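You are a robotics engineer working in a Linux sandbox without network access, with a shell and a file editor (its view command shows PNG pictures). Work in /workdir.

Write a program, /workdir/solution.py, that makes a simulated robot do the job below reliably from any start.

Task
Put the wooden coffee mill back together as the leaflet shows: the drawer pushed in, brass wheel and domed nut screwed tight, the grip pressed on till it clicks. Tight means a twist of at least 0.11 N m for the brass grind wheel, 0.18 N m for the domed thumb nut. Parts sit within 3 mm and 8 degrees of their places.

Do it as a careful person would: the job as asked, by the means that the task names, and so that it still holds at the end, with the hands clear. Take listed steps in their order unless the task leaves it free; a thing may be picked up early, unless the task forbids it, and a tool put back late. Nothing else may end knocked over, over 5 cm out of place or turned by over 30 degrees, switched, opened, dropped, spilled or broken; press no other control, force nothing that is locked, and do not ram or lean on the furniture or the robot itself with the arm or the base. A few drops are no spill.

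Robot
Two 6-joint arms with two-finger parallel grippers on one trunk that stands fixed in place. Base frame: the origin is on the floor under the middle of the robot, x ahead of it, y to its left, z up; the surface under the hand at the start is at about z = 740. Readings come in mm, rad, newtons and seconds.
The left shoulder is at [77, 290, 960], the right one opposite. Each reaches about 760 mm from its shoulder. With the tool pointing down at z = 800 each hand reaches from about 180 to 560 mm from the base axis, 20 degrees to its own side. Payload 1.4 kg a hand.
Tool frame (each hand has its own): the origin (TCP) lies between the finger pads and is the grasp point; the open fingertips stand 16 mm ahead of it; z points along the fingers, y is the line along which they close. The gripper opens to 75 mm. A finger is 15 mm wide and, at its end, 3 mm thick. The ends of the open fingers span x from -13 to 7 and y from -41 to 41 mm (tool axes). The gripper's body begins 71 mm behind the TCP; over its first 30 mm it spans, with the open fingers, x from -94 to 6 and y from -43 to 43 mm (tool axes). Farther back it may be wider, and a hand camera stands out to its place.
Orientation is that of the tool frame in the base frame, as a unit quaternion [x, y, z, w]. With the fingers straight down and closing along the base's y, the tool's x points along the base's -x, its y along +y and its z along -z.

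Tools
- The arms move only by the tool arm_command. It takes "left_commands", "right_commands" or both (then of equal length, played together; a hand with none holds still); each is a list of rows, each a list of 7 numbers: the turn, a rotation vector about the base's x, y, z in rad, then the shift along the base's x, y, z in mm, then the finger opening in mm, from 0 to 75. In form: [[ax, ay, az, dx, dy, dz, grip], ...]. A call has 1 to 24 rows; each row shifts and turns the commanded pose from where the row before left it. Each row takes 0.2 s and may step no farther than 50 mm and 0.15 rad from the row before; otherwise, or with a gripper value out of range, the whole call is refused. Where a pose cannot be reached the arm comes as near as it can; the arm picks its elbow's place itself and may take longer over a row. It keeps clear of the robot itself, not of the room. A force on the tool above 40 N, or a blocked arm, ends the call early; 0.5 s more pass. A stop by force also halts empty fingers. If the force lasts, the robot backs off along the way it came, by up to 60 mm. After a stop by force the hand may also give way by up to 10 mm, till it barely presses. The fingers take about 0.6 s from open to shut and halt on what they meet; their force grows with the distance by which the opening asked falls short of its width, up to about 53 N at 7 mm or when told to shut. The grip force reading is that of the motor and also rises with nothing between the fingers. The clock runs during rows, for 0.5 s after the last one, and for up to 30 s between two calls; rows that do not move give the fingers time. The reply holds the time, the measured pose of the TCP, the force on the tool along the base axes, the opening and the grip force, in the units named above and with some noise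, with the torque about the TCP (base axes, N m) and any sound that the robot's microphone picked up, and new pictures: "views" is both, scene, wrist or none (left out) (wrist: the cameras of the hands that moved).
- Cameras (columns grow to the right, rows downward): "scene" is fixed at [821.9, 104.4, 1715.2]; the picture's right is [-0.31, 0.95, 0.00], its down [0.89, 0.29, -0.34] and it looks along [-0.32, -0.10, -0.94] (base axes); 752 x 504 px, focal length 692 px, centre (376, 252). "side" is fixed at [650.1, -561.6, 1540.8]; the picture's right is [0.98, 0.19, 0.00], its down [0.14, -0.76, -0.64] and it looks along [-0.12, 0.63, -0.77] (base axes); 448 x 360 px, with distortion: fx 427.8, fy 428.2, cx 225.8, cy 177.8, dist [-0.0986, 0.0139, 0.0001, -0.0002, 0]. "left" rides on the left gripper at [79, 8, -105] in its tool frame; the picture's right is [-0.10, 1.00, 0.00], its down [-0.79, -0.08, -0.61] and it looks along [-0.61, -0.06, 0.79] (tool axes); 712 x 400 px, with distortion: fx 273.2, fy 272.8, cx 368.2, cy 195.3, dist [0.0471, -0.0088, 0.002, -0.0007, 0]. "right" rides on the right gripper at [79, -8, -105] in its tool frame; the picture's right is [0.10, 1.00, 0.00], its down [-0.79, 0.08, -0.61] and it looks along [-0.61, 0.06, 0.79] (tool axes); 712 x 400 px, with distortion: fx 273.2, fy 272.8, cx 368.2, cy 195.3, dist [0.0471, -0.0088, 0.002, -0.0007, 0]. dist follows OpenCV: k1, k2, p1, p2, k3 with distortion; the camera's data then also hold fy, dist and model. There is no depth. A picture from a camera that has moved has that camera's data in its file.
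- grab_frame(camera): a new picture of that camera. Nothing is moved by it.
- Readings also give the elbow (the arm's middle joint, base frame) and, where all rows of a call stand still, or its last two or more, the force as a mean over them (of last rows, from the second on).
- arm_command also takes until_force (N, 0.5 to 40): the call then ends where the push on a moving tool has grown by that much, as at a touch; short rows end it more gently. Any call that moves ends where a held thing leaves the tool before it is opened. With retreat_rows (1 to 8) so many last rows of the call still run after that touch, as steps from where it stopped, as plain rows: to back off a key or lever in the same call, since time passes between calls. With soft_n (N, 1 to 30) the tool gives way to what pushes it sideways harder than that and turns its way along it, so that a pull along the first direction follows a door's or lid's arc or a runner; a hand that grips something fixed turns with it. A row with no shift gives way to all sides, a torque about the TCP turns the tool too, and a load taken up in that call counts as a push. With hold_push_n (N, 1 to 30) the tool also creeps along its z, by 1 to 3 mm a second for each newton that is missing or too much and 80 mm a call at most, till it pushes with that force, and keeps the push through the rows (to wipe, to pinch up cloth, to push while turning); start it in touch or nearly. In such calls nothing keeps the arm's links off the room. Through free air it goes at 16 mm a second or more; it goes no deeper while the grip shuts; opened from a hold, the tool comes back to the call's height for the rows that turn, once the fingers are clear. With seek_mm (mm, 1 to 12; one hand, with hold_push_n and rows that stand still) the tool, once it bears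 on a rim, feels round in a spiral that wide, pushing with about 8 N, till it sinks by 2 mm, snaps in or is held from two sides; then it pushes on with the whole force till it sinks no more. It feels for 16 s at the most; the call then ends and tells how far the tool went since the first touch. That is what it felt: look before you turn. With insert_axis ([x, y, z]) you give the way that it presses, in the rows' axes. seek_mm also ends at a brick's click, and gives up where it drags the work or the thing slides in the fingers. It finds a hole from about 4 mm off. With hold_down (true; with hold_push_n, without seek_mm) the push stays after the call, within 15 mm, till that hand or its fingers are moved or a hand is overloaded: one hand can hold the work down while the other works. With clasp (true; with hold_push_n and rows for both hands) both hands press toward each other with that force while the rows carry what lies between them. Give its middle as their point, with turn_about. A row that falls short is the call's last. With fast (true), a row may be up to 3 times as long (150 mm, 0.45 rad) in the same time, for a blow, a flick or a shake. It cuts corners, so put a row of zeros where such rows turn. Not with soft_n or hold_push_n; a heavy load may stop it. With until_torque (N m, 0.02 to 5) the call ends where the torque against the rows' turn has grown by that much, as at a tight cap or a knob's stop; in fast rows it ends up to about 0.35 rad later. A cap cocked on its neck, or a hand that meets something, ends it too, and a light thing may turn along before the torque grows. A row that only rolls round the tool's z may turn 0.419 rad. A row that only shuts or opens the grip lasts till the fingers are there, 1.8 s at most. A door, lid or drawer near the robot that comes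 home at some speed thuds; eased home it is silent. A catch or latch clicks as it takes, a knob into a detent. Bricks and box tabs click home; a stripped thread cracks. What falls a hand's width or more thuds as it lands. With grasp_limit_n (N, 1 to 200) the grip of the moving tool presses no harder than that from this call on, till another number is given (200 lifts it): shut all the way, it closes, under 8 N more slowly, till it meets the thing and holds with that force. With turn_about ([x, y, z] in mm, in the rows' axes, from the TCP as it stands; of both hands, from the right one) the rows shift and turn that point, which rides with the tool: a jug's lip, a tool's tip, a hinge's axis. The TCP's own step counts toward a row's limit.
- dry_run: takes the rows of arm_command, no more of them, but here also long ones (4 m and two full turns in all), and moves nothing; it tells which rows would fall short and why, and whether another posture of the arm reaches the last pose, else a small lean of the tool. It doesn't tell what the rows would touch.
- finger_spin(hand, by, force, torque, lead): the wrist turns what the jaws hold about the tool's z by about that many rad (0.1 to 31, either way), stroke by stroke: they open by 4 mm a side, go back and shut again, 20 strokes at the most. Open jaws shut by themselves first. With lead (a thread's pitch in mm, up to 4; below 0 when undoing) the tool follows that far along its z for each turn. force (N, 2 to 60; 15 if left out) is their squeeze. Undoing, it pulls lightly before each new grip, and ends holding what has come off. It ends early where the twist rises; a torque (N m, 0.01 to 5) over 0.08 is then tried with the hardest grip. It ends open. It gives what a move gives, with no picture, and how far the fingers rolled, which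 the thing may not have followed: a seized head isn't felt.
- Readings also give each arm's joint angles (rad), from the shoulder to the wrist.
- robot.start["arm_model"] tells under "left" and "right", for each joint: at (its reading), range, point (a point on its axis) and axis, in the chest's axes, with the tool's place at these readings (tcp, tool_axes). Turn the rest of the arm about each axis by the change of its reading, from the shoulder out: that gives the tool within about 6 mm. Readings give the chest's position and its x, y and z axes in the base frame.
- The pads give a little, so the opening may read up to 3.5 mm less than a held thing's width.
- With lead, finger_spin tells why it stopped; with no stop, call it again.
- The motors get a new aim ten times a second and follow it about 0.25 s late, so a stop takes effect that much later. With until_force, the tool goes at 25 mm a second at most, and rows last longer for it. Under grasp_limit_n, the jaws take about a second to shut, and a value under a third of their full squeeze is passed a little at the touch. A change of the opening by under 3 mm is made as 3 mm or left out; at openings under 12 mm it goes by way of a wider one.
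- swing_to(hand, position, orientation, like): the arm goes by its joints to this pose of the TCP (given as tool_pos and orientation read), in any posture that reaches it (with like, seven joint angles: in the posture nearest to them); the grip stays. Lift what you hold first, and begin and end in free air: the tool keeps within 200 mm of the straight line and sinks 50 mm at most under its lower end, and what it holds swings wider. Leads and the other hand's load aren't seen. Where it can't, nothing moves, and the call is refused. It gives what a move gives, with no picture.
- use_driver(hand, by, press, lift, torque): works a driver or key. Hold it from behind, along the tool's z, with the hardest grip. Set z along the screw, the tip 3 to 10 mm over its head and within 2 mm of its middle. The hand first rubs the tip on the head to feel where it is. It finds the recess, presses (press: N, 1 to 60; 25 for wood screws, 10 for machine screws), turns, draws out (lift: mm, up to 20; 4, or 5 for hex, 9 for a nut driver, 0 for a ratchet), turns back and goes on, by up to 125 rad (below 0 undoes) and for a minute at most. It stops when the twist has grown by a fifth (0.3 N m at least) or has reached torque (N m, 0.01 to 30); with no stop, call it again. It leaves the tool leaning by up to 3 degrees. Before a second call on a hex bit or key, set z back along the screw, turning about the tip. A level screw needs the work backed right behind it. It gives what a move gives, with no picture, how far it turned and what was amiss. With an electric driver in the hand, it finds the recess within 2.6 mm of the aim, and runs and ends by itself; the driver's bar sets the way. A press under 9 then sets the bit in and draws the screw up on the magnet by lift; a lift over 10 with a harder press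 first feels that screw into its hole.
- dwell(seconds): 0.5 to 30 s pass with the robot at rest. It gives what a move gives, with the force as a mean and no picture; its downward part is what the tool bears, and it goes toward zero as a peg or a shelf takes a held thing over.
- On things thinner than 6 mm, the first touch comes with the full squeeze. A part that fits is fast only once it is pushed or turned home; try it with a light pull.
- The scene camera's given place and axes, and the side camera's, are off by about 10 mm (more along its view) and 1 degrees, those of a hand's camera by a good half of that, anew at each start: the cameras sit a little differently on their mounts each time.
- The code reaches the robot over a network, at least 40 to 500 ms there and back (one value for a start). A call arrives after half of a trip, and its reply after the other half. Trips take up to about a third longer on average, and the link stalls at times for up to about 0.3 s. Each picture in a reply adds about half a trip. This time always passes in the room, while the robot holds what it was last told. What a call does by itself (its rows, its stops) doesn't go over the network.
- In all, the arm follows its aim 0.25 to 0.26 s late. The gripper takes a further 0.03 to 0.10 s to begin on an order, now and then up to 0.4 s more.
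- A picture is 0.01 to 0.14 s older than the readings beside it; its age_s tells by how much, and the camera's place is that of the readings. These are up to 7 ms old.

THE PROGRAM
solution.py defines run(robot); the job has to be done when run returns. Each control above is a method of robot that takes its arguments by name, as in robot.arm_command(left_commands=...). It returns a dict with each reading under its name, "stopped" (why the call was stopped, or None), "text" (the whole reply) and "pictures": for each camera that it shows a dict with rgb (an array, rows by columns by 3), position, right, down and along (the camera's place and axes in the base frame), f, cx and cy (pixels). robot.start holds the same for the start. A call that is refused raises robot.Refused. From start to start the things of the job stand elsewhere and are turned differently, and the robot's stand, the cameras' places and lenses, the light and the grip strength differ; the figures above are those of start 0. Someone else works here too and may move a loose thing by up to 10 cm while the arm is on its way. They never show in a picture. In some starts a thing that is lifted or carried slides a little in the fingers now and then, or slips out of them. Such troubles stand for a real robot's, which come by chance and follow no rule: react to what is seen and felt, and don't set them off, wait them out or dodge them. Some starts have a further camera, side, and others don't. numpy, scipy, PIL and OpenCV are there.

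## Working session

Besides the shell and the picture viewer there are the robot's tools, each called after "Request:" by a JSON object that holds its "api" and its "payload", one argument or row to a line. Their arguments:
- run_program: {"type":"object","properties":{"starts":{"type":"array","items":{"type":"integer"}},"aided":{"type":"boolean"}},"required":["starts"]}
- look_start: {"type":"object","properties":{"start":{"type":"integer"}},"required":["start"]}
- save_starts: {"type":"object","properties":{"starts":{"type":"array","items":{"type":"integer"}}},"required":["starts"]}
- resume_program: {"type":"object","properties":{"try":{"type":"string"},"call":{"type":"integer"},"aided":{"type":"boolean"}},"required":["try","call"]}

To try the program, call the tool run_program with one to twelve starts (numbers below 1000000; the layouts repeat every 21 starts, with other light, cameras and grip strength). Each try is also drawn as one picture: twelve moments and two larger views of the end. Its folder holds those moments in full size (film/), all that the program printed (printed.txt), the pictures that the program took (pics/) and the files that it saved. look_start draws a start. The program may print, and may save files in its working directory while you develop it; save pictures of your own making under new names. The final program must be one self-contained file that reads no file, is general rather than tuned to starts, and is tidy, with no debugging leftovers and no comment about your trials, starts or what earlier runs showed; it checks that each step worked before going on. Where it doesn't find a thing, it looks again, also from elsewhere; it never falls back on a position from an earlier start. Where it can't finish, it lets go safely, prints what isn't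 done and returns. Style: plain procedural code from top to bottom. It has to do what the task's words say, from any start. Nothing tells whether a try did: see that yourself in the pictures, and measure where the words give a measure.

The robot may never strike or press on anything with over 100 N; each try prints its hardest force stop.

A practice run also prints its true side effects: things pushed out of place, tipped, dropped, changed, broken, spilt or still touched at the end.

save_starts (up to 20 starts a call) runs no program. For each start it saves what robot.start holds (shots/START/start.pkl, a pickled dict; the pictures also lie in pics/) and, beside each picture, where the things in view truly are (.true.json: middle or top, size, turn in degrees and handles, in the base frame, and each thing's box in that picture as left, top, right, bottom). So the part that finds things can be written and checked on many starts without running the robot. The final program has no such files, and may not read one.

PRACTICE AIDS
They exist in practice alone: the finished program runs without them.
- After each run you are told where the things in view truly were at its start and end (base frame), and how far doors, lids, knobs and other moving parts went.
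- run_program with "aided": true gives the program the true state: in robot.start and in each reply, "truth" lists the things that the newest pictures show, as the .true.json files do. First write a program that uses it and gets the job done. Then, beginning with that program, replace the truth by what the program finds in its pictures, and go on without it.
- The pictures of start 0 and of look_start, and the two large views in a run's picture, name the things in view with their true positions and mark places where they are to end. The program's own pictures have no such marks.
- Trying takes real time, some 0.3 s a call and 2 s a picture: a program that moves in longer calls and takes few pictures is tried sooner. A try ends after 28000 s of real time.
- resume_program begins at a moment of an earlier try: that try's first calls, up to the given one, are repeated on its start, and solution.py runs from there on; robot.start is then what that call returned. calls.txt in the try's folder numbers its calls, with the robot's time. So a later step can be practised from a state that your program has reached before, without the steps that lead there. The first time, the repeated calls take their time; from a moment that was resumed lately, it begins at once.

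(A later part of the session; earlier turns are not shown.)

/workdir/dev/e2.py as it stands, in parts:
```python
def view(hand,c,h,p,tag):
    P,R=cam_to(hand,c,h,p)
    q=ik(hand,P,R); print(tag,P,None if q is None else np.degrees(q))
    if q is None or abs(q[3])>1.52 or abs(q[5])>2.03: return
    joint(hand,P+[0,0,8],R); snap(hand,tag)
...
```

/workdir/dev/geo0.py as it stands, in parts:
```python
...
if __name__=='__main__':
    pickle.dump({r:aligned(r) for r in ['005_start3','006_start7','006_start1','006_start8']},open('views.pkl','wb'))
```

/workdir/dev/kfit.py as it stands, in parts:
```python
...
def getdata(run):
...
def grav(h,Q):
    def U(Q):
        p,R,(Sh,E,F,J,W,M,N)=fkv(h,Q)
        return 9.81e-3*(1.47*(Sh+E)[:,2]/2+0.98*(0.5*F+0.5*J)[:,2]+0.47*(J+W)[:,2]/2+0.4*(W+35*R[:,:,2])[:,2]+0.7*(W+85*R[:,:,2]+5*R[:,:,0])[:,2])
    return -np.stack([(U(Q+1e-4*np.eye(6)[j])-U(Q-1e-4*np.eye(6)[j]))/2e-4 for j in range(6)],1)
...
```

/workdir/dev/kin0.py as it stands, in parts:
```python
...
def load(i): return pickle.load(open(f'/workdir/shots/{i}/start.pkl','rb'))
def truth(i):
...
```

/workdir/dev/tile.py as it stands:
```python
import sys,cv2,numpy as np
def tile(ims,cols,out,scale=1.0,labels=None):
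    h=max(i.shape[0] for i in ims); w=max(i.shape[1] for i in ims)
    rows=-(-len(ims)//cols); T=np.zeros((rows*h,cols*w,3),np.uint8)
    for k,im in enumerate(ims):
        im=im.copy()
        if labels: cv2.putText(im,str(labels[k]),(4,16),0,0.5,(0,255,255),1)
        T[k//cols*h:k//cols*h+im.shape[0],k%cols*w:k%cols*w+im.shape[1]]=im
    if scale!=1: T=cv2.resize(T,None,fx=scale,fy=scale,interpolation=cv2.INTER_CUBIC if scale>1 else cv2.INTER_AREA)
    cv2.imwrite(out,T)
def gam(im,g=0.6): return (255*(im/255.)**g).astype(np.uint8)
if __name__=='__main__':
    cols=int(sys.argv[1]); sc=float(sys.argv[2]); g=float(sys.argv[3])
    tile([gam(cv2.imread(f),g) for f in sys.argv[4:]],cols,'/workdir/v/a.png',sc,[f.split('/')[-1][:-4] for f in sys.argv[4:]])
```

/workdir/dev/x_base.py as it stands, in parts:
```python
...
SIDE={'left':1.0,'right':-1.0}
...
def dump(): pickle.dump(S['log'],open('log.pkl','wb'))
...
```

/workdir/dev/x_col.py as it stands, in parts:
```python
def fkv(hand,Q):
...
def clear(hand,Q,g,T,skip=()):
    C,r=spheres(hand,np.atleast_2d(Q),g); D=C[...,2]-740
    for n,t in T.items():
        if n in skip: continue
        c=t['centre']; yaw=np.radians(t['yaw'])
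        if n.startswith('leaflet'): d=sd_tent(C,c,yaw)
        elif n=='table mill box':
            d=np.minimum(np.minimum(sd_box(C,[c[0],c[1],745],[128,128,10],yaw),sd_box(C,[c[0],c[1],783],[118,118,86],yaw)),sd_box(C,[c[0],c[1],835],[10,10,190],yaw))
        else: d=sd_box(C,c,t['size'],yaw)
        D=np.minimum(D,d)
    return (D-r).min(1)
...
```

View /workdir/v/a.png

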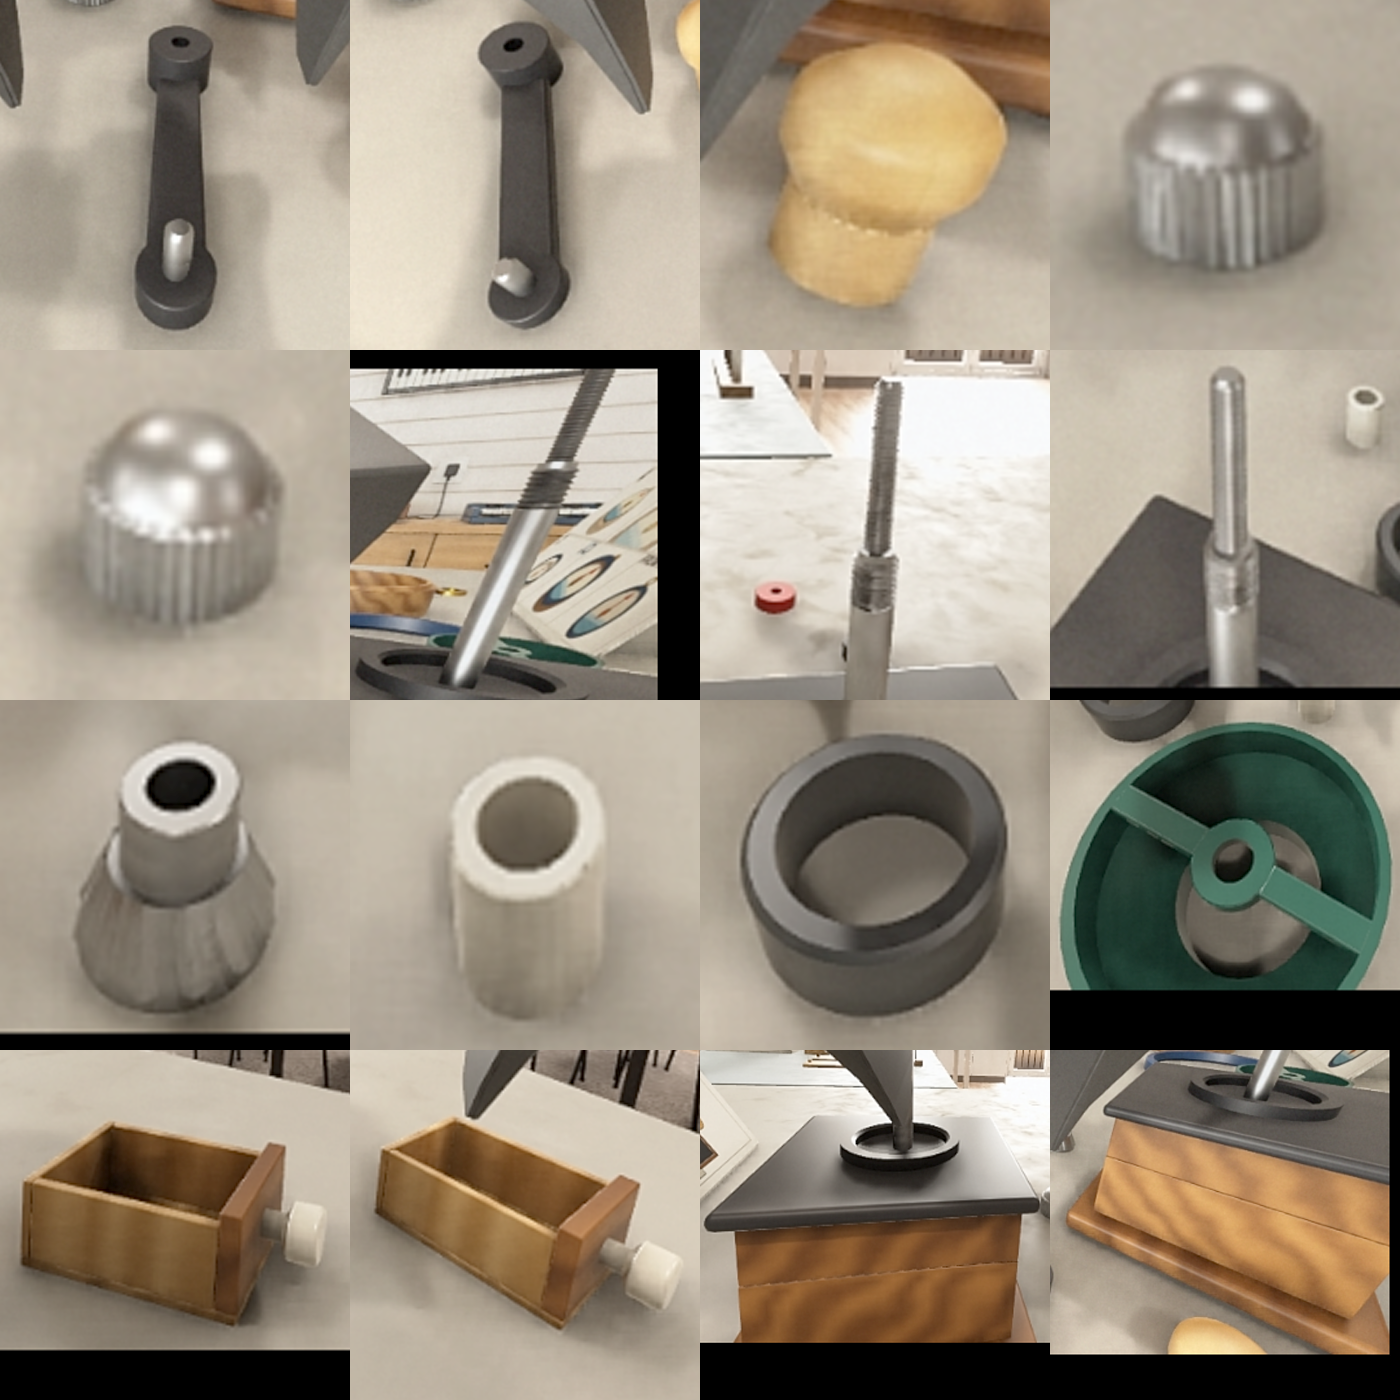

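```bash
cd /workdir/dev; cat > p_mesh.py <<'E'
def lathe(profile, sides=36, at=(0, 0, 0), lying=False):
    """A turned solid from (radius, height) pairs, running from the foot outward and up."""
    angle = np.arange(sides) * 2 * np.pi / sides
    corners = np.array([[r * np.cos(a), r * np.sin(a), z] for r, z in profile for a in angle])
    if lying:
        corners = corners @ np.array([[1, 0, 0], [0, 0, 1], [0, -1, 0]])
    faces = [[i * sides + k, i * sides + (k + 1) % sides, (i + 1) * sides + (k + 1) % sides, (i + 1) * sides + k]
             for i in range(len(profile) - 1) for k in range(sides)]
    return corners + at, np.array(faces)


def slab(profile, middle=(0, 0)):
    """A rectangular solid from (half width, half depth, height) triples, running as for lathe."""
    corners = np.array([[middle[0] + i * x, middle[1] + j * y, z]
                        for x, y, z in profile for i, j in ((1, 1), (-1, 1), (-1, -1), (1, -1))], float)
    faces = [[i * 4 + k, i * 4 + (k + 1) % 4, i * 4 + 4 + (k + 1) % 4, i * 4 + 4 + k]
             for i in range(len(profile) - 1) for k in range(4)]
    return corners, np.array(faces)


def block(x, y, low, high, middle=(0, 0)):
    return slab([(0, 0, low), (x, y, low), (x, y, high), (0, 0, high)], middle)


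def model(*solids, spacing=1.5, counts=None):
    """Triangles of some solids, and points along their edges with the normals of the two faces."""
    triangles, rows = [], []
    for corners, faces in solids:
        quad = corners[faces]
        normal = np.cross(quad[:, 2] - quad[:, 0], quad[:, 3] - quad[:, 1])
        normal /= np.linalg.norm(normal, axis=1, keepdims=True) + 1e-12
        triangles += [quad[:, [0, 1, 2]], quad[:, [0, 2, 3]]]
        owner = {(f[k], f[(k + 1) % 4]): i for i, f in enumerate(faces.tolist()) for k in range(4)}
        rows += [[corners[a], corners[b], normal[i], normal[owner[b, a]]]
                 for (a, b), i in owner.items() if a < b and (b, a) in owner]
    rows = np.array(rows)
    bend = (rows[:, 2] * rows[:, 3]).sum(1)
    length = np.linalg.norm(rows[:, 1] - rows[:, 0], axis=1)
    count = np.where((bend < 0.9999) & (length > 0.2), np.ceil(length / spacing), 0).astype(int) if counts is None else counts
    share = np.concatenate([(np.arange(n) + 0.5) / max(n, 1) for n in count])[:, None]
    rows, bend, length = (np.repeat(a, count, axis=0) for a in (rows, bend, length))
    triangles = np.concatenate(triangles)
    area = np.linalg.norm(np.cross(triangles[:, 1] - triangles[:, 0], triangles[:, 2] - triangles[:, 0]), axis=1)
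    return {"points": rows[:, 0] + share * (rows[:, 1] - rows[:, 0]), "along": (rows[:, 1] - rows[:, 0]) / length[:, None],
            "normals": rows[:, 2:], "sharp": bend < 0.75, "triangles": triangles[area > 1e-6], "counts": count}


def to_pixels(view, points):
    """Pixel places of points given in the camera's axes."""
    depth = np.maximum(points[..., 2], 1.0)
    x, y = np.clip(points[..., 0] / depth, -2, 2), np.clip(points[..., 1] / depth, -1.3, 1.3)
    k1, k2, p1, p2, k3 = view["dist"]
    r = x * x + y * y
    gain = 1 + r * (k1 + r * (k2 + r * k3))
    lens = view["lens"]
    return np.stack([lens[0, 0] * (x * gain + 2 * p1 * x * y + p2 * (r + 2 * x * x)) + lens[0, 2],
                     lens[1, 1] * (y * gain + p1 * (r + 2 * y * y) + 2 * p2 * x * y) + lens[1, 2]], -1)


def hidden(points, triangles, slack=0.7):
    """Which points lie behind a triangle; all in the camera's axes."""
    if not len(points) or not len(triangles):
        return np.zeros(len(points), bool)
    a, b, c = triangles[:, 0], triangles[:, 1], triangles[:, 2]
    volume = (a * np.cross(b, c)).sum(1)
    a, b, c, volume = (v[volume < -1e-3] for v in (a, b, c, volume))
    u, v, w = ((np.cross(p, q) / volume[:, None]) @ points.T for p, q in ((b, c), (c, a), (a, b)))
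    return ((u >= 0) & (v >= 0) & (w >= 0) & (u + v + w > 1 + slack / np.linalg.norm(points, axis=1))).any(0)


def outline(view, shape, place, screens=(), cell=3.0):
    """Indices of the edge points of a model that the camera sees; place takes it to the camera's axes."""
    turn, shift = place[:3, :3], place[:3, 3]
    eye = -turn.T @ shift
    facing = np.einsum("nkj,nj->nk", shape["normals"], eye - shape["points"]) > 0
    rim = facing[:, 0] != facing[:, 1]
    index = np.concatenate([np.where(rim)[0], np.where(shape["sharp"] & facing.all(1))[0]])
    points = shape["points"][index] @ turn.T + shift
    pixels = to_pixels(view, points)
    height, width = view["image"].shape[:2]
    keep = np.where((points[:, 2] > 25) & (pixels > 3).all(1) & (pixels < [width - 4, height - 4]).all(1))[0]
    keep = keep[np.unique((pixels[keep] // cell) @ [1, 4096], return_index=True)[1]]
    keep = keep[~hidden(points[keep], shape["triangles"] @ turn.T + shift)]
    for triangles in screens:
        keep = keep[~hidden(points[keep], triangles)]
    return index[keep]


def edge_frame(view, points, along):
    """Pixel places and unit normals, in the picture, of edge points given in the camera's axes."""
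    pixels = to_pixels(view, points)
    run = to_pixels(view, points + 0.1 * along) - pixels
    run /= np.linalg.norm(run, axis=-1, keepdims=True) + 1e-9
    return pixels, np.stack([-run[..., 1], run[..., 0]], -1)


def sample(image, pixels):
    flat = pixels.reshape(len(pixels), -1, 2).astype(np.float32)
    values = cv2.remap(image, flat, None, cv2.INTER_LINEAR, borderMode=cv2.BORDER_REPLICATE)
    return values.reshape(pixels.shape[:-1] + (-1,))


def find_edges(view, pixels, normals, reach):
    """Distance along each normal to the likeliest edge in the picture, and how clear that edge is (0 to 1)."""
    steps = np.arange(-np.ceil(reach) - 1.5, np.ceil(reach) + 1.6, 0.5)
    runs = np.stack([normals[:, 1], -normals[:, 0]], -1)
    grid = (pixels[:, None, None] + steps[:, None, None] * normals[:, None, None]
            + np.array([-1.2, 0, 1.2])[:, None] * runs[:, None, None])
    profile = sample(view["image"], grid).mean(2)
    slope = np.linalg.norm(profile[:, 2:] - profile[:, :-2], axis=-1)
    clear = slope[:, 1:-1] ** 2 / (slope[:, 1:-1] ** 2 + 9.0 ** 2)
    peak = (slope[:, 1:-1] >= slope[:, 2:]) & (slope[:, 1:-1] > slope[:, :-2])
    merit = peak * clear * slope[:, 1:-1] ** 0.25 * np.exp(-(steps[2:-2] / reach) ** 2)
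    best, row = merit.argmax(1), np.arange(len(pixels))
    before, at, after = slope[row, best], slope[row, best + 1], slope[row, best + 2]
    offset = steps[best + 2] + 0.25 * np.clip((after - before) / (2 * at - before - after + 1e-6), -1, 1)
    return offset, clear[row, best] * peak[row, best]
E
cat > geo.py <<'E'
import numpy as np,cv2,pickle,sys,kin0,json,os
from scipy.spatial.transform import Rotation as Rot
from tile import *
exec(open('p_mesh.py').read())
np.set_printoptions(precision=2,suppress=True,linewidth=170)
DEF={
'table mill box':(dict(b=64,bh=10,w=52,wh=76,t=58,th=82,ro=29,ri=25,rh=87,s=5,sh=152,u=3),lambda p,**k:model(
  slab([(0,0,0),(p.b-.6,p.b-.6,0),(p.b,p.b,1.6),(p.b,p.b,p.bh-1.6),(p.b-.6,p.b-.6,p.bh-.5),(p.b-2,p.b-2,p.bh),(0,0,p.bh)]),block(p.w,p.w,p.bh,p.wh),
  slab([(0,0,p.wh),(p.t-2,p.t-2,p.wh),(p.t-.6,p.t-.6,p.wh+.6),(p.t,p.t,p.wh+2),(p.t,p.t,p.th-2),(p.t-.6,p.t-.6,p.th-.6),(p.t-2,p.t-2,p.th),(0,0,p.th)]),
  lathe([(p.ri,p.th),(p.ro,p.th),(p.ro,p.rh),(p.ri,p.rh),(p.ri,p.th)]),
  lathe([(0,p.th),(p.s,p.th),(p.s,p.sh-1),(p.s-1,p.sh),(p.u,p.sh),(p.u,189),(p.u-1,190),(0,190)],24),**k)),
'cone burr':(dict(r=15,h0=2,r1=10.5,h1=16,r2=9,h=26,ri=5.3),lambda p,**k:model(lathe([(p.ri,0),(p.r,0),(p.r,p.h0),(p.r1,p.h1),(p.r2,p.h1),(p.r2,p.h),(p.ri,p.h),(p.ri,0)]),**k)),
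'ring burr':(dict(r=22,h=20,ri=16.5,c=1.5),lambda p,**k:model(lathe([(p.ri,0),(p.r,0),(p.r,p.h-p.c),(p.r-p.c,p.h),(p.ri,p.h),(p.ri,0)]),**k)),
'white sleeve':(dict(r=8,h=22,ri=5.3),lambda p,**k:model(lathe([(p.ri,0),(p.r,0),(p.r,p.h),(p.ri,p.h),(p.ri,0)]),**k)),
'green hopper':(dict(r0=25,h0=17,r=42,h1=35,h=49,ri=39,hub=10,bore=5.3,bw=5,hh=49),lambda p,**k:model(lathe([(p.r0-3,0),(p.r0,0),(p.r0,p.h0),(p.r,p.h1),(p.r,p.h),(p.ri,p.h),(p.ri,p.h1+1),(p.r0-3,p.h0+1),(p.r0-3,0)],48),
   lathe([(p.bore,p.hh-8),(p.hub,p.hh-8),(p.hub,p.hh),(p.bore,p.hh),(p.bore,p.hh-8)],24),block(15,p.bw,p.hh-6,p.hh,(24,0)),block(15,p.bw,p.hh-6,p.hh,(-24,0)),**k)),
'brass grind wheel':(dict(r=16,h=12,ri=5.2),lambda p,**k:model(lathe([(p.ri,0),(p.r,0),(p.r,p.h),(p.ri,p.h),(p.ri,0)]),**k)),
'red lock ring':(dict(r=12,h=8,ri=3.4),lambda p,**k:model(lathe([(p.ri,0),(p.r,0),(p.r,p.h),(p.ri,p.h),(p.ri,0)]),**k)),
'domed thumb nut':(dict(r=13,h=13,r1=11.5,r2=10,z2=17.5,r3=6,z3=20.5,top=21.5),lambda p,**k:model(lathe([(0,0),(p.r,0),(p.r,p.h),(p.r1,p.h),(p.r2,p.z2),(p.r3,p.z3),(0,p.top)]),**k)),
'wooden crank grip':(dict(r=10,h=17,r1=13,z1=21,r2=14.5,z2=27,r3=12.5,z3=33,r4=7,z4=36.3,top=37),lambda p,**k:model(lathe([(0,0),(p.r,0),(p.r,p.h),(p.r1,p.z1),(p.r2,p.z2),(p.r3,p.z3),(p.r4,p.z4),(0,p.top)]),**k)),
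'black crank':(dict(r=11,h=12,ri=3.4,L=77,r2=10,h2=7,w=7,z=6,pr=3,ph=22),lambda p,**k:model(lathe([(p.ri,0),(p.r,0),(p.r,p.h),(p.ri,p.h),(p.ri,0)],at=(-38,0,0)),block(p.L/2-8,p.w,0,p.z,(p.L/2-38,0)),
   lathe([(0,0),(p.r2,0),(p.r2,p.h2),(p.pr,p.h2),(p.pr,p.ph-1.5),(p.pr-1,p.ph),(0,p.ph)],at=(p.L-38,0,0)),**k)),
'grounds tray':(dict(w=25,h=32,back=53,f=-25,ft=8,pw=28,ph=38,t=3,sr=4,kr=9,ks=8,kl=12,kz=19),lambda p,**k:model(
   slab([(0,0,0),(p.w,(p.back-p.f)/2,0),(p.w,(p.back-p.f)/2,p.h),(p.w-p.t,(p.back-p.f)/2-p.t,p.h),(p.w-p.t,(p.back-p.f)/2-p.t,3),(0,0,3)],(0,(p.back+p.f)/2)),block(p.pw,p.ft/2,0,p.ph,(0,p.f-p.ft/2)),
   lathe([(0,0),(p.sr,0),(p.sr,p.ks),(p.kr,p.ks),(p.kr,p.ks+p.kl),(0,p.ks+p.kl)],24,(0,p.f-p.ft,p.kz),True),**k)),
}
from types import SimpleNamespace as NS
def T4(R,t): T=np.eye(4); T[:3,:3]=R; T[:3,3]=t; return T
def mkview(v):
    K=v['K'].copy(); K[:2,2]-=.5
    return dict(image=cv2.GaussianBlur(v['rgb'].astype('f4'),(0,0),0.6),lens=K,dist=v['D'],pose=T4(v['R'],v['C']),rgb=v['rgb'],cam=v['cam'],read=v['read'])
def addmasks(vs):
    for h in ('left','right'):
        G=np.array([v['image'].mean(2) for v in vs if v['cam']==h]); m=(np.percentile(G,80,axis=0)<np.percentile(G,80)*.7).astype(np.uint8); m[:140]=0; m[330:,100:640]=1
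        m=cv2.morphologyEx(m,cv2.MORPH_CLOSE,np.ones((5,5),np.uint8))
        for v in vs:
            if v['cam']==h: v['mask']=cv2.dilate(m,np.ones((9,9),np.uint8))
def unmasked(v,px): return v['mask'][np.clip(px[:,1].astype(int),0,399),np.clip(px[:,0].astype(int),0,711)]==0
def ap(T,P): return P@T[:3,:3].T+T[:3,3]
def pose(x): return T4(Rot.from_rotvec([x[4],x[5],0]).as_matrix()@Rot.from_rotvec([0,0,x[3]]).as_matrix(),x[:3])
def draw(v,items,c=None,half=None,n=350):
    im=gam(v['rgb'][...,::-1].copy(),.8); Ci=np.linalg.inv(v['pose']); P=[]
    for sh,T in items:
        pl=Ci@T; idx=outline(v,sh,pl,cell=2); P.append(to_pixels(v,ap(pl,sh['points'][idx])))
    P=np.vstack(P)
    if c is None: s=2; M=np.array([[s,0,.5],[0,s,.5]]); size=(im.shape[1]*2,im.shape[0]*2)
    else:
        z=ap(Ci,np.array(c)[None]); u=to_pixels(v,z)[0]; s=n/(2*half*v['lens'][0,0]/z[0,2]); M=np.array([[-s,0,n/2+s*u[0]],[0,-s,n/2+s*u[1]]]); size=(n,n)
    im=cv2.warpAffine(im,M,size,flags=cv2.INTER_CUBIC)
    for p in P@M[:,:2].T+M[:,2]: cv2.circle(im,(int(round(p[0]*8)),int(round(p[1]*8))),6,(255,0,255),-1,cv2.LINE_AA,3)
    return im
E
cat > geo1.py <<'E'
from geo import *
V=pickle.load(open('views.pkl','rb')); run='005_start3'; vs=[mkview(v) for v in V[run]]; addmasks(vs); T=kin0.truth(3); t=T['table mill box']
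d,f=DEF['table mill box']; sh=f(NS(**d))
def coarse(vs,sh,x,span,step,zs=(0,)):
    best=None; g=np.arange(-span,span+.1,step); G=np.array([[a,b,c] for a in g for b in g for c in zs]); sc=np.zeros(len(G))
    for v in vs:
        Ci=np.linalg.inv(v['pose']); pl=Ci@pose(x); idx=outline(v,sh,pl,cell=5)
        if len(idx)<5: continue
        if 'grad' not in v:
            b=cv2.GaussianBlur(v['image'],(0,0),.8); v['grad']=np.dstack([cv2.Sobel(b,-1,1,0)/8,cv2.Sobel(b,-1,0,1)/8])*(v['mask']==0)[...,None]
        P=ap(pl,sh['points'][idx]); px,n=edge_frame(v,P,sh['along'][idx]@pl[:3,:3].T)
        U=np.round(to_pixels(v,P[None]+(G@Ci[:3,:3].T)[:,None])).astype(int); gr=v['grad'][np.clip(U[...,1],0,399),np.clip(U[...,0],0,711)]
        a=((gr[...,:3]*n[:,:1]+gr[...,3:]*n[:,1:])**2).sum(-1); sc+=(a/((gr**2).sum(-1)+16)).sum(1)
    x=x.copy(); x[:3]+=G[sc.argmax()]; return x
if __name__=='__main__':
    x=np.r_[t['centre'][:2],740,np.radians(t['yaw']),0,0]
    x=coarse(vs[::3],sh,x,24,2,(-8,-4,0,4,8)); print(x)
    tile([draw(vs[i],[(sh,pose(x))],x[:3]+[0,0,90],120,470) for i in (3,10,20,30,45,50)],3,'/workdir/v/a.png')
E
python3 geo1.py
```

```text
[490.     0.   740.     1.47   0.     0.  ]
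```

View /workdir/v/a.png

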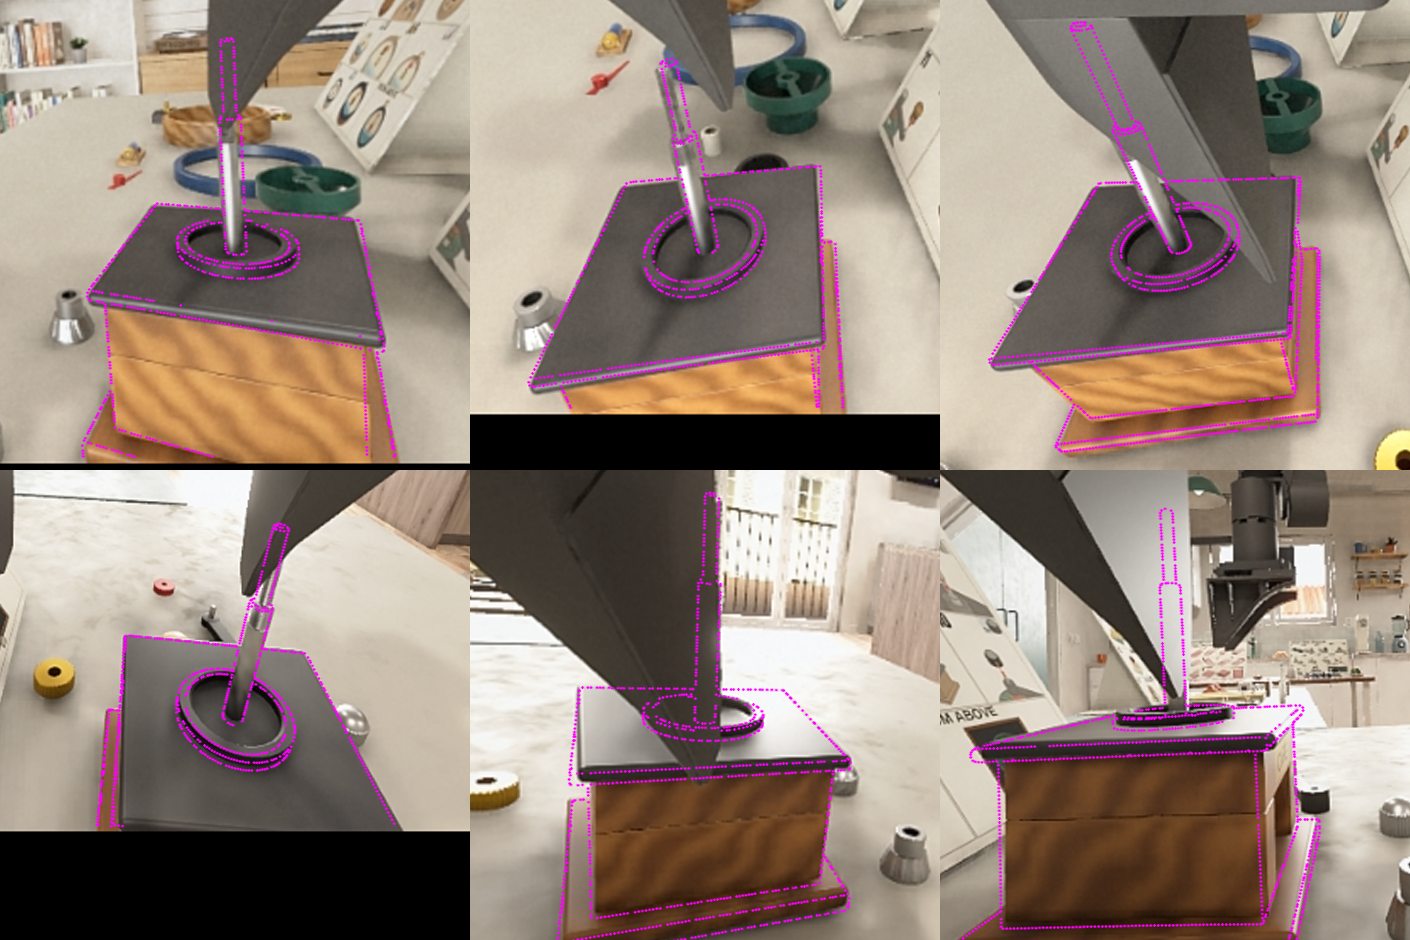

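```bash
cd /workdir/dev; cat > geo2.py <<'E'
from geo1 import *
def fitgeo(name,sets,dims,free,iters=(4,3,2,1.5,1.2,1.0,1.0),tilt=True,maxd=420,prior=None):
    """sets: list of [views,x]"""
    f=DEF[name][1]; d0=dict(dims)
    for reach in iters:
        sh=f(NS(**dims)); dP=[(f(NS(**{**dims,k:dims[k]+.01}),counts=sh['counts'])['points']-sh['points'])/.01 for k in free]
        n=len(free)+6*len(sets); H=np.zeros((n,n)); g=np.zeros(n); E=[]
        for si,(vs,x) in enumerate(sets):
            for v in vs:
                if np.linalg.norm(v['pose'][:3,3]-x[:3])>maxd: continue
                Ci=np.linalg.inv(v['pose']); pl=Ci@pose(x); scr=[ap(Ci@T,s['triangles']) for s,T,nm in v.get('scr',[]) if nm!=name]
                idx=outline(v,sh,pl,scr); 
                if len(idx)<5: continue
                X=sh['points'][idx]; P=ap(pl,X); px,nn=edge_frame(v,P,sh['along'][idx]@pl[:3,:3].T); off,w=find_edges(v,px,nn,reach); w=w*unmasked(v,px)
                w=w/(1+(off/(reach*.4))**2); E+=list(np.abs(off[w>.2]))
                J=np.zeros((len(idx),n))
                for k in range(len(free)): J[:,k]=((to_pixels(v,ap(pl,X+.01*dP[k][idx]))-px)*nn).sum(1)/.01
                for k in range(6): J[:,len(free)+6*si+k]=((to_pixels(v,ap(Ci@pose(x+1e-4*np.eye(6)[k]),X))-px)*nn).sum(1)/1e-4
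                H+=J.T@(J*w[:,None]); g+=J.T@(w*off)
        pr=np.r_[[1.0]*len(free),np.tile([.01,.01,1e6 if prior else .01,100,*([100,100] if tilt else [1e9,1e9])],len(sets))]
        g[:len(free)]+=np.array([d0[k]-dims[k] for k in free])
        dx=np.linalg.solve(H+np.diag(pr),g)
        for k,nm in enumerate(free): dims[nm]+=dx[k]
        for si,s in enumerate(sets): s[1]=s[1]+dx[len(free)+6*si:][:6]
    print(name,'n',len(E),'med %.2f'%np.median(E),{k:round(float(v),2) for k,v in dims.items()})
    return dims
if __name__=='__main__':
    VS={r:[mkview(v) for v in V[r]] for r in V}
    for r in VS: addmasks(VS[r])
    TR={r:kin0.truth(int(r.split('start')[1])) for r in V}; X={r:{} for r in V}; name='table mill box'
    sh=DEF[name][1](NS(**DEF[name][0]))
    for r in V:
        t=TR[r][name]; x=coarse(VS[r][::3],sh,np.r_[t['centre'][:2],740,np.radians(t['yaw']),0,0],30,2,(-12,-8,-4,0,4,8,12))
        s=[[VS[r],x]]; dims=dict(DEF[name][0]); fitgeo(name,s,dims,[],(8,6,5,4,3)); fitgeo(name,s,dims,list(dims)); X[r][name]=s[0][1]; print(r,s[0][1][:3],np.degrees(s[0][1][3:]),t['centre'],t['yaw'])
    pickle.dump(X,open('X.pkl','wb'))
E
time python3 geo2.py
```

```text
table mill box n 22709 med 0.45 {'b': 64.0, 'bh': 10.0, 'w': 52.0, 'wh': 76.0, 't': 58.0, 'th': 82.0, 'ro': 29.0, 'ri': 25.0, 'rh': 87.0, 's': 5.0, 'sh': 152.0, 'u': 3.0}
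table mill box n 18117 med 0.21 {'b': 63.91, 'bh': 11.05, 'w': 51.9, 'wh': 75.56, 't': 57.86, 'th': 81.87, 'ro': 28.72, 'ri': 24.24, 'rh': 87.68, 's': 4.7, 'sh': 151.02, 'u': 2.57}
005_start3 [489.84   1.14 740.74] [85.79 -0.18  0.85] [500.0, -14.0, 835.0] 84.0
table mill box n 22353 med 0.49 {'b': 64.0, 'bh': 10.0, 'w': 52.0, 'wh': 76.0, 't': 58.0, 'th': 82.0, 'ro': 29.0, 'ri': 25.0, 'rh': 87.0, 's': 5.0, 'sh': 152.0, 'u': 3.0}
table mill box n 17615 med 0.22 {'b': 63.79, 'bh': 11.51, 'w': 52.05, 'wh': 75.73, 't': 57.7, 'th': 82.44, 'ro': 29.05, 'ri': 23.9, 'rh': 88.39, 's': 4.65, 'sh': 151.55, 'u': 2.58}
006_start7 [463.89  11.84 738.57] [104.94  -0.26   0.76] [471.0, -4.0, 835.0] 103.0
table mill box n 21579 med 0.49 {'b': 64.0, 'bh': 10.0, 'w': 52.0, 'wh': 76.0, 't': 58.0, 'th': 82.0, 'ro': 29.0, 'ri': 25.0, 'rh': 87.0, 's': 5.0, 'sh': 152.0, 'u': 3.0}
table mill box n 16606 med 0.21 {'b': 63.58, 'bh': 10.94, 'w': 51.67, 'wh': 75.31, 't': 57.56, 'th': 81.66, 'ro': 28.4, 'ri': 27.22, 'rh': 86.61, 's': 4.67, 'sh': 150.75, 'u': 2.5}
006_start1 [516.11 -21.3  737.44] [86.81 -0.16  0.99] [524.0, -15.0, 835.0] 87.0
table mill box n 21451 med 0.48 {'b': 64.0, 'bh': 10.0, 'w': 52.0, 'wh': 76.0, 't': 58.0, 'th': 82.0, 'ro': 29.0, 'ri': 25.0, 'rh': 87.0, 's': 5.0, 'sh': 152.0, 'u': 3.0}
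table mill box n 15899 med 0.25 {'b': 63.81, 'bh': 11.61, 'w': 52.07, 'wh': 75.95, 't': 57.88, 'th': 82.37, 'ro': 28.55, 'ri': 25.85, 'rh': 87.14, 's': 4.69, 'sh': 151.3, 'u': 2.53}
006_start8 [510.56   2.82 731.9 ] [102.83  -0.23   1.05] [500.0, -17.0, 835.0] 100.0
real	0m40.057s
user	0m53.421s
sys	0m4.244s
```

```bash
cd /workdir/dev; cat > geo3.py <<'E'
from geo2 import *
VS={r:[mkview(v) for v in V[r]] for r in V}
for r in VS: addmasks(VS[r])
TR={r:kin0.truth(int(r.split('start')[1])) for r in V}; X=pickle.load(open('X.pkl','rb')); M='table mill box'
msh=DEF[M][1](NS(**DEF[M][0]))
def tp(t): return np.r_[t['centre'][:2],740,np.radians(t['yaw']),0,0]
for r in V:
    G=pose(tp(TR[r][M]))@np.linalg.inv(pose(X[r][M]))
    for v in VS[r]: v['pose']=G@v['pose']; v['scr']=[(msh,pose(tp(TR[r][M])),M)]
    X[r][M]=tp(TR[r][M])
DIM={}
for name in DEF:
    if name==M: continue
    dims=dict(DEF[name][0]); sh=DEF[name][1](NS(**dims))
    S=[[VS[r],coarse([v for v in VS[r] if np.linalg.norm(v['pose'][:3,3]-tp(TR[r][name])[:3])<450],sh,tp(TR[r][name]),4,1)] for r in V]
    fitgeo(name,S,dims,[],(3,2,2),tilt=False,prior=True); DIM[name]=fitgeo(name,S,dims,list(dims),(2.5,2,1.5,1.2,1.2,1,1),tilt=False,prior=True)
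    for r,s in zip(V,S): X[r][name]=s[1]
for r in V:
    names=[n for n in DEF if 'crank' not in n or 'grip' in n]; A=np.array([X[r][n][:2] for n in names]); B=np.array([TR[r][n]['centre'][:2] for n in names])
    a=(A-A.mean(0))@[1,1j]; b=(B-B.mean(0))@[1,1j]; k=(b*a.conj()).sum()/(abs(a)**2).sum(); print(r,'scale',abs(k),'rot',np.degrees(np.angle(k)),'res',np.abs(b-k*a))
    Rz=Rot.from_rotvec([0,0,np.angle(k)]).as_matrix(); f=lambda p:abs(k)*Rz@(p-np.r_[A.mean(0),740])+np.r_[B.mean(0),740]
    for v,v0 in zip(VS[r],V[r]): v0['C']=f(v['pose'][:3,3]); v0['R']=Rz@v['pose'][:3,:3]
    for n in X[r]: X[r][n][:3]=f(X[r][n][:3]); X[r][n][3]+=np.angle(k)
pickle.dump(V,open('views2.pkl','wb')); pickle.dump((X,DIM),open('X2.pkl','wb'))
E
time python3 geo3.py | awk 'NR%2==0 || /scale/'
cat > kfit3.py <<'E'
from kfit import *
V=pickle.load(open('views2.pkl','rb'))
NAMES=[('off',6,0.05),('mt',3,8),('mr',3,0.015),('sag',6,0.01),('bl',6,0.01),('fr',6,1.0),('base',3,25),('baser',2,.04),('scale',6,0.02),('dh',3,6),('bsag',1,.01),('skew',10,.02)]
def fit3(run,h,use,verbose=False):
    views,Q,Qc,_,_,H,out=DATA[run]; k,t,Rc=out[h]; C=np.array([V[run][i]['C'] for i in k]); R=np.array([V[run][i]['R'] for i in k]); G=grav(h,Q[k])
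    names=[x for x in NAMES if x[0] in use+['off','mt','mr']]; sig=np.concatenate([[s]*n for _,n,s in names])
    def unpack(x):
        o={};i=0
        for nm,n,_ in names: o[nm]=x[i:i+n]; i+=n
        return o
    def dev(x):
        P=unpack(x); q=Q[k]+P['off']
        if 'sag' in P: q=q+P['sag']*G
        if 'bl' in P: q=q+P['bl']*np.tanh(G/0.05)
        if 'fr' in P: q=q+P['fr']*(Qc[k]-Q[k]-np.mean(Qc[k]-Q[k],0))
        if 'scale' in P: q=q+P['scale']*(Q[k]-Q[k].mean(0))
        p,Rt,(Sh,E,F,J,W,M,_)=fkv(h,q); b=np.array([60,300*SIDE[h],920])
        if 'dh' in P: p=p+P['dh'][0]*(E-Sh)/264+P['dh'][1]*(J-E)/252+P['dh'][2]*(W-J)/74
        if 'baser' in P:
            B=Rot.from_rotvec([*P['baser'],0]).as_matrix(); p=(p-b)@B.T+b; Rt=B@Rt
        if 'base' in P: p=p+P['base']
        return np.c_[p+Rt@(t+P['mt'])-C,Rot.from_matrix(Rt@Rot.from_rotvec(P['mr']).as_matrix()@Rc@R.transpose(0,2,1)).as_rotvec()]
    s=least_squares(lambda x:np.r_[(dev(x)/[.3,.3,.3,.0007,.0007,.0007]).ravel(),x/sig],np.zeros(len(sig)),x_scale=sig); d=dev(s.x)
    print(run,h,use,'cost %.0f'%(2*s.cost),'mm',np.sqrt((d[:,:3]**2).mean(0)),'deg',np.degrees(np.sqrt((d[:,3:]**2).mean(0))))
    if verbose: print('     ',{k:(np.round(np.degrees(v),2) if k in('off','mr','sag','bl','baser') else np.round(v,2)).tolist() for k,v in unpack(s.x).items()})
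DATA={r:getdata(r) for r in V}
if __name__=='__main__':
  for run in V:
    for h in SIDE:
        fit3(run,h,['sag','fr']); fit3(run,h,['sag','fr','base','baser'],True)
E
python3 kfit3.py
```

```text
cone burr n 1648 med 0.34 {'r': 15.53, 'h0': 0.49, 'r1': 10.72, 'h1': 13.81, 'r2': 8.71, 'h': 24.35, 'ri': 4.92}
ring burr n 3484 med 0.19 {'r': 22.08, 'h': 17.09, 'ri': 16.41, 'c': 1.51}
white sleeve n 114 med 0.19 {'r': 7.82, 'h': 19.77, 'ri': 5.01}
green hopper n 778 med 0.26 {'r0': 25.76, 'h0': 17.09, 'r': 42.14, 'h1': 30.95, 'h': 46.53, 'ri': 39.1, 'hub': 9.91, 'bore': 5.34, 'bw': 4.14, 'hh': 47.14}
brass grind wheel n 3106 med 0.32 {'r': 15.79, 'h': 9.62, 'ri': 4.85}
red lock ring n 835 med 0.24 {'r': 12.06, 'h': 5.31, 'ri': 3.18}
domed thumb nut n 2679 med 0.29 {'r': 13.06, 'h': 12.09, 'r1': 11.23, 'r2': 9.42, 'z2': 16.68, 'r3': 5.28, 'z3': 19.04, 'top': 21.18}
wooden crank grip n 1440 med 0.28 {'r': 11.28, 'h': 18.65, 'r1': 14.41, 'z1': 20.41, 'r2': 14.42, 'z2': 27.03, 'r3': 13.41, 'z3': 29.95, 'r4': 6.68, 'z4': 35.31, 'top': 37.0}
black crank n 2706 med 0.22 {'r': 10.96, 'h': 13.36, 'ri': 2.94, 'L': 76.93, 'r2': 9.6, 'h2': 5.66, 'w': 6.87, 'z': 5.49, 'pr': 2.11, 'ph': 21.29}
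grounds tray n 5723 med 0.32 {'w': 25.93, 'h': 30.74, 'back': 52.92, 'f': -24.92, 'ft': 7.26, 'pw': 27.49, 'ph': 36.5, 't': 3.47, 'sr': 4.78, 'kr': 9.73, 'ks': 9.36, 'kl': 11.15, 'kz': 18.78}
005_start3 scale 1.0058833773225626 rot -0.07601036193049215 res [0.89 1.3  1.2  1.74 2.07 1.87 4.04 2.66 2.82 1.49]
006_start7 scale 0.9967152664277669 rot -0.36384717665219884 res [0.83 1.19 0.54 0.19 1.18 0.55 0.78 0.55 1.04 2.15]
006_start1 scale 1.0010658433114024 rot 0.36178012188904324 res [0.88 0.84 2.12 0.38 2.35 0.88 0.64 0.4  1.42 2.36]
006_start8 scale 1.0013594236931331 rot 0.08610712240515948 res [1.93 1.23 1.16 3.62 1.67 3.   1.31 2.86 3.59 1.53]
005_start3 left ['sag', 'fr'] cost 2304 mm [1.21 1.94 1.08] deg [0.11 0.1  0.07]
005_start3 left ['sag', 'fr', 'base', 'baser'] cost 221 mm [0.3  0.47 0.31] deg [0.03 0.05 0.05]
      {'off': [0.65, -0.05, -0.49, 4.72, -0.76, 1.67], 'mt': [-1.92, 1.45, 8.93], 'mr': [0.48, -0.46, 0.11], 'sag': [0.0, 0.06, 0.05, 0.4, 0.37, 0.06], 'fr': [-0.32, -0.09, -0.07, -0.04, -0.11, -0.14], 'base': [16.04, 0.35, -6.42], 'baser': [0.26, -0.61]}
005_start3 right ['sag', 'fr'] cost 1093 mm [0.93 1.02 0.56] deg [0.13 0.08 0.07]
005_start3 right ['sag', 'fr', 'base', 'baser'] cost 282 mm [0.49 0.5  0.33] deg [0.03 0.05 0.05]
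      {'off': [0.19, 0.48, -0.43, -1.01, -0.13, 0.12], 'mt': [-4.67, -1.31, 4.67], 'mr': [-0.33, -0.31, 0.05], 'sag': [0.0, 0.06, 0.01, 0.35, 0.35, 0.18], 'fr': [-0.46, 0.11, 0.12, 0.1, -0.13, -0.06], 'base': [-3.93, -3.64, -4.72], 'baser': [0.3, -1.26]}
006_start7 left ['sag', 'fr'] cost 2344 mm [1.04 2.12 0.93] deg [0.09 0.1  0.1 ]
006_start7 left ['sag', 'fr', 'base', 'baser'] cost 331 mm [0.27 0.63 0.24] deg [0.03 0.06 0.08]
      {'off': [0.55, 0.12, -0.41, 3.76, -1.16, -2.03], 'mt': [-0.75, 5.33, -0.55], 'mr': [-0.43, 0.16, -0.31], 'sag': [-0.0, 0.03, 0.09, 0.36, 0.4, -0.14], 'fr': [-0.41, -0.08, -0.09, -0.06, -0.06, -0.18], 'base': [16.66, 0.97, -8.11], 'baser': [0.55, -0.65]}
006_start7 right ['sag', 'fr'] cost 1025 mm [0.84 1.1  0.85] deg [0.07 0.08 0.06]
006_start7 right ['sag', 'fr', 'base', 'baser'] cost 197 mm [0.24 0.54 0.16] deg [0.03 0.03 0.06]
      {'off': [-0.24, 0.02, 0.51, -3.11, 1.55, -2.97], 'mt': [0.15, 0.46, 7.7], 'mr': [0.11, -0.29, -0.28], 'sag': [0.0, 0.04, 0.01, 0.38, 0.15, 0.22], 'fr': [-0.44, -0.06, -0.06, -0.06, -0.15, -0.21], 'base': [-8.12, -2.65, -0.61], 'baser': [-0.02, -0.59]}
006_start1 left ['sag', 'fr'] cost 800 mm [0.51 0.66 0.79] deg [0.11 0.06 0.1 ]
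006_start1 left ['sag', 'fr', 'base', 'baser'] cost 160 mm [0.17 0.42 0.16] deg [0.03 0.03 0.06]
      {'off': [-0.08, 0.18, -0.05, 0.31, -0.03, -2.11], 'mt': [1.16, -0.65, -2.13], 'mr': [0.05, 0.39, -0.17], 'sag': [0.0, 0.04, 0.05, 0.32, 0.36, -0.27], 'fr': [-0.33, -0.03, -0.02, -0.01, -0.14, -0.12], 'base': [2.22, 2.47, -4.47], 'baser': [0.24, -0.77]}
006_start1 right ['sag', 'fr'] cost 1020 mm [0.84 1.01 0.62] deg [0.12 0.07 0.08]
006_start1 right ['sag', 'fr', 'base', 'baser'] cost 306 mm [0.25 0.72 0.16] deg [0.03 0.03 0.08]
      {'off': [-0.43, 0.41, 0.61, 1.01, 1.14, -1.83], 'mt': [-1.87, -3.09, 0.26], 'mr': [0.04, 0.19, -0.08], 'sag': [-0.0, 0.04, 0.04, 0.23, 0.35, 0.11], 'fr': [-0.48, -0.09, -0.08, -0.08, -0.1, -0.23], 'base': [8.07, 0.06, -6.4], 'baser': [0.31, -1.31]}
006_start8 left ['sag', 'fr'] cost 1101 mm [0.77 0.76 0.82] deg [0.15 0.08 0.08]
006_start8 left ['sag', 'fr', 'base', 'baser'] cost 226 mm [0.32 0.53 0.26] deg [0.03 0.03 0.06]
      {'off': [0.16, 0.48, -0.27, 0.82, -0.71, -0.28], 'mt': [-15.77, 3.78, 8.56], 'mr': [-0.03, -0.53, -0.14], 'sag': [-0.0, 0.05, 0.03, 0.26, 0.39, -0.06], 'fr': [-0.23, -0.04, -0.01, 0.03, -0.08, -0.07], 'base': [2.32, 5.19, -4.29], 'baser': [0.21, -1.15]}
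006_start8 right ['sag', 'fr'] cost 7539 mm [2.34 3.41 2.03] deg [0.12 0.24 0.12]
006_start8 right ['sag', 'fr', 'base', 'baser'] cost 257 mm [0.42 0.51 0.31] deg [0.03 0.03 0.06]
      {'off': [-0.77, 1.27, -0.51, -6.32, 1.83, -3.03], 'mt': [1.14, 0.65, 4.13], 'mr': [0.07, 0.42, -0.29], 'sag': [0.0, 0.02, 0.02, 0.3, 0.34, 0.03], 'fr': [-0.38, -0.04, -0.03, 0.0, -0.12, -0.11], 'base': [-27.27, 0.03, 4.4], 'baser': [0.14, -0.9]}
real	0m29.120s
user	0m25.172s
sys	0m3.044s
```

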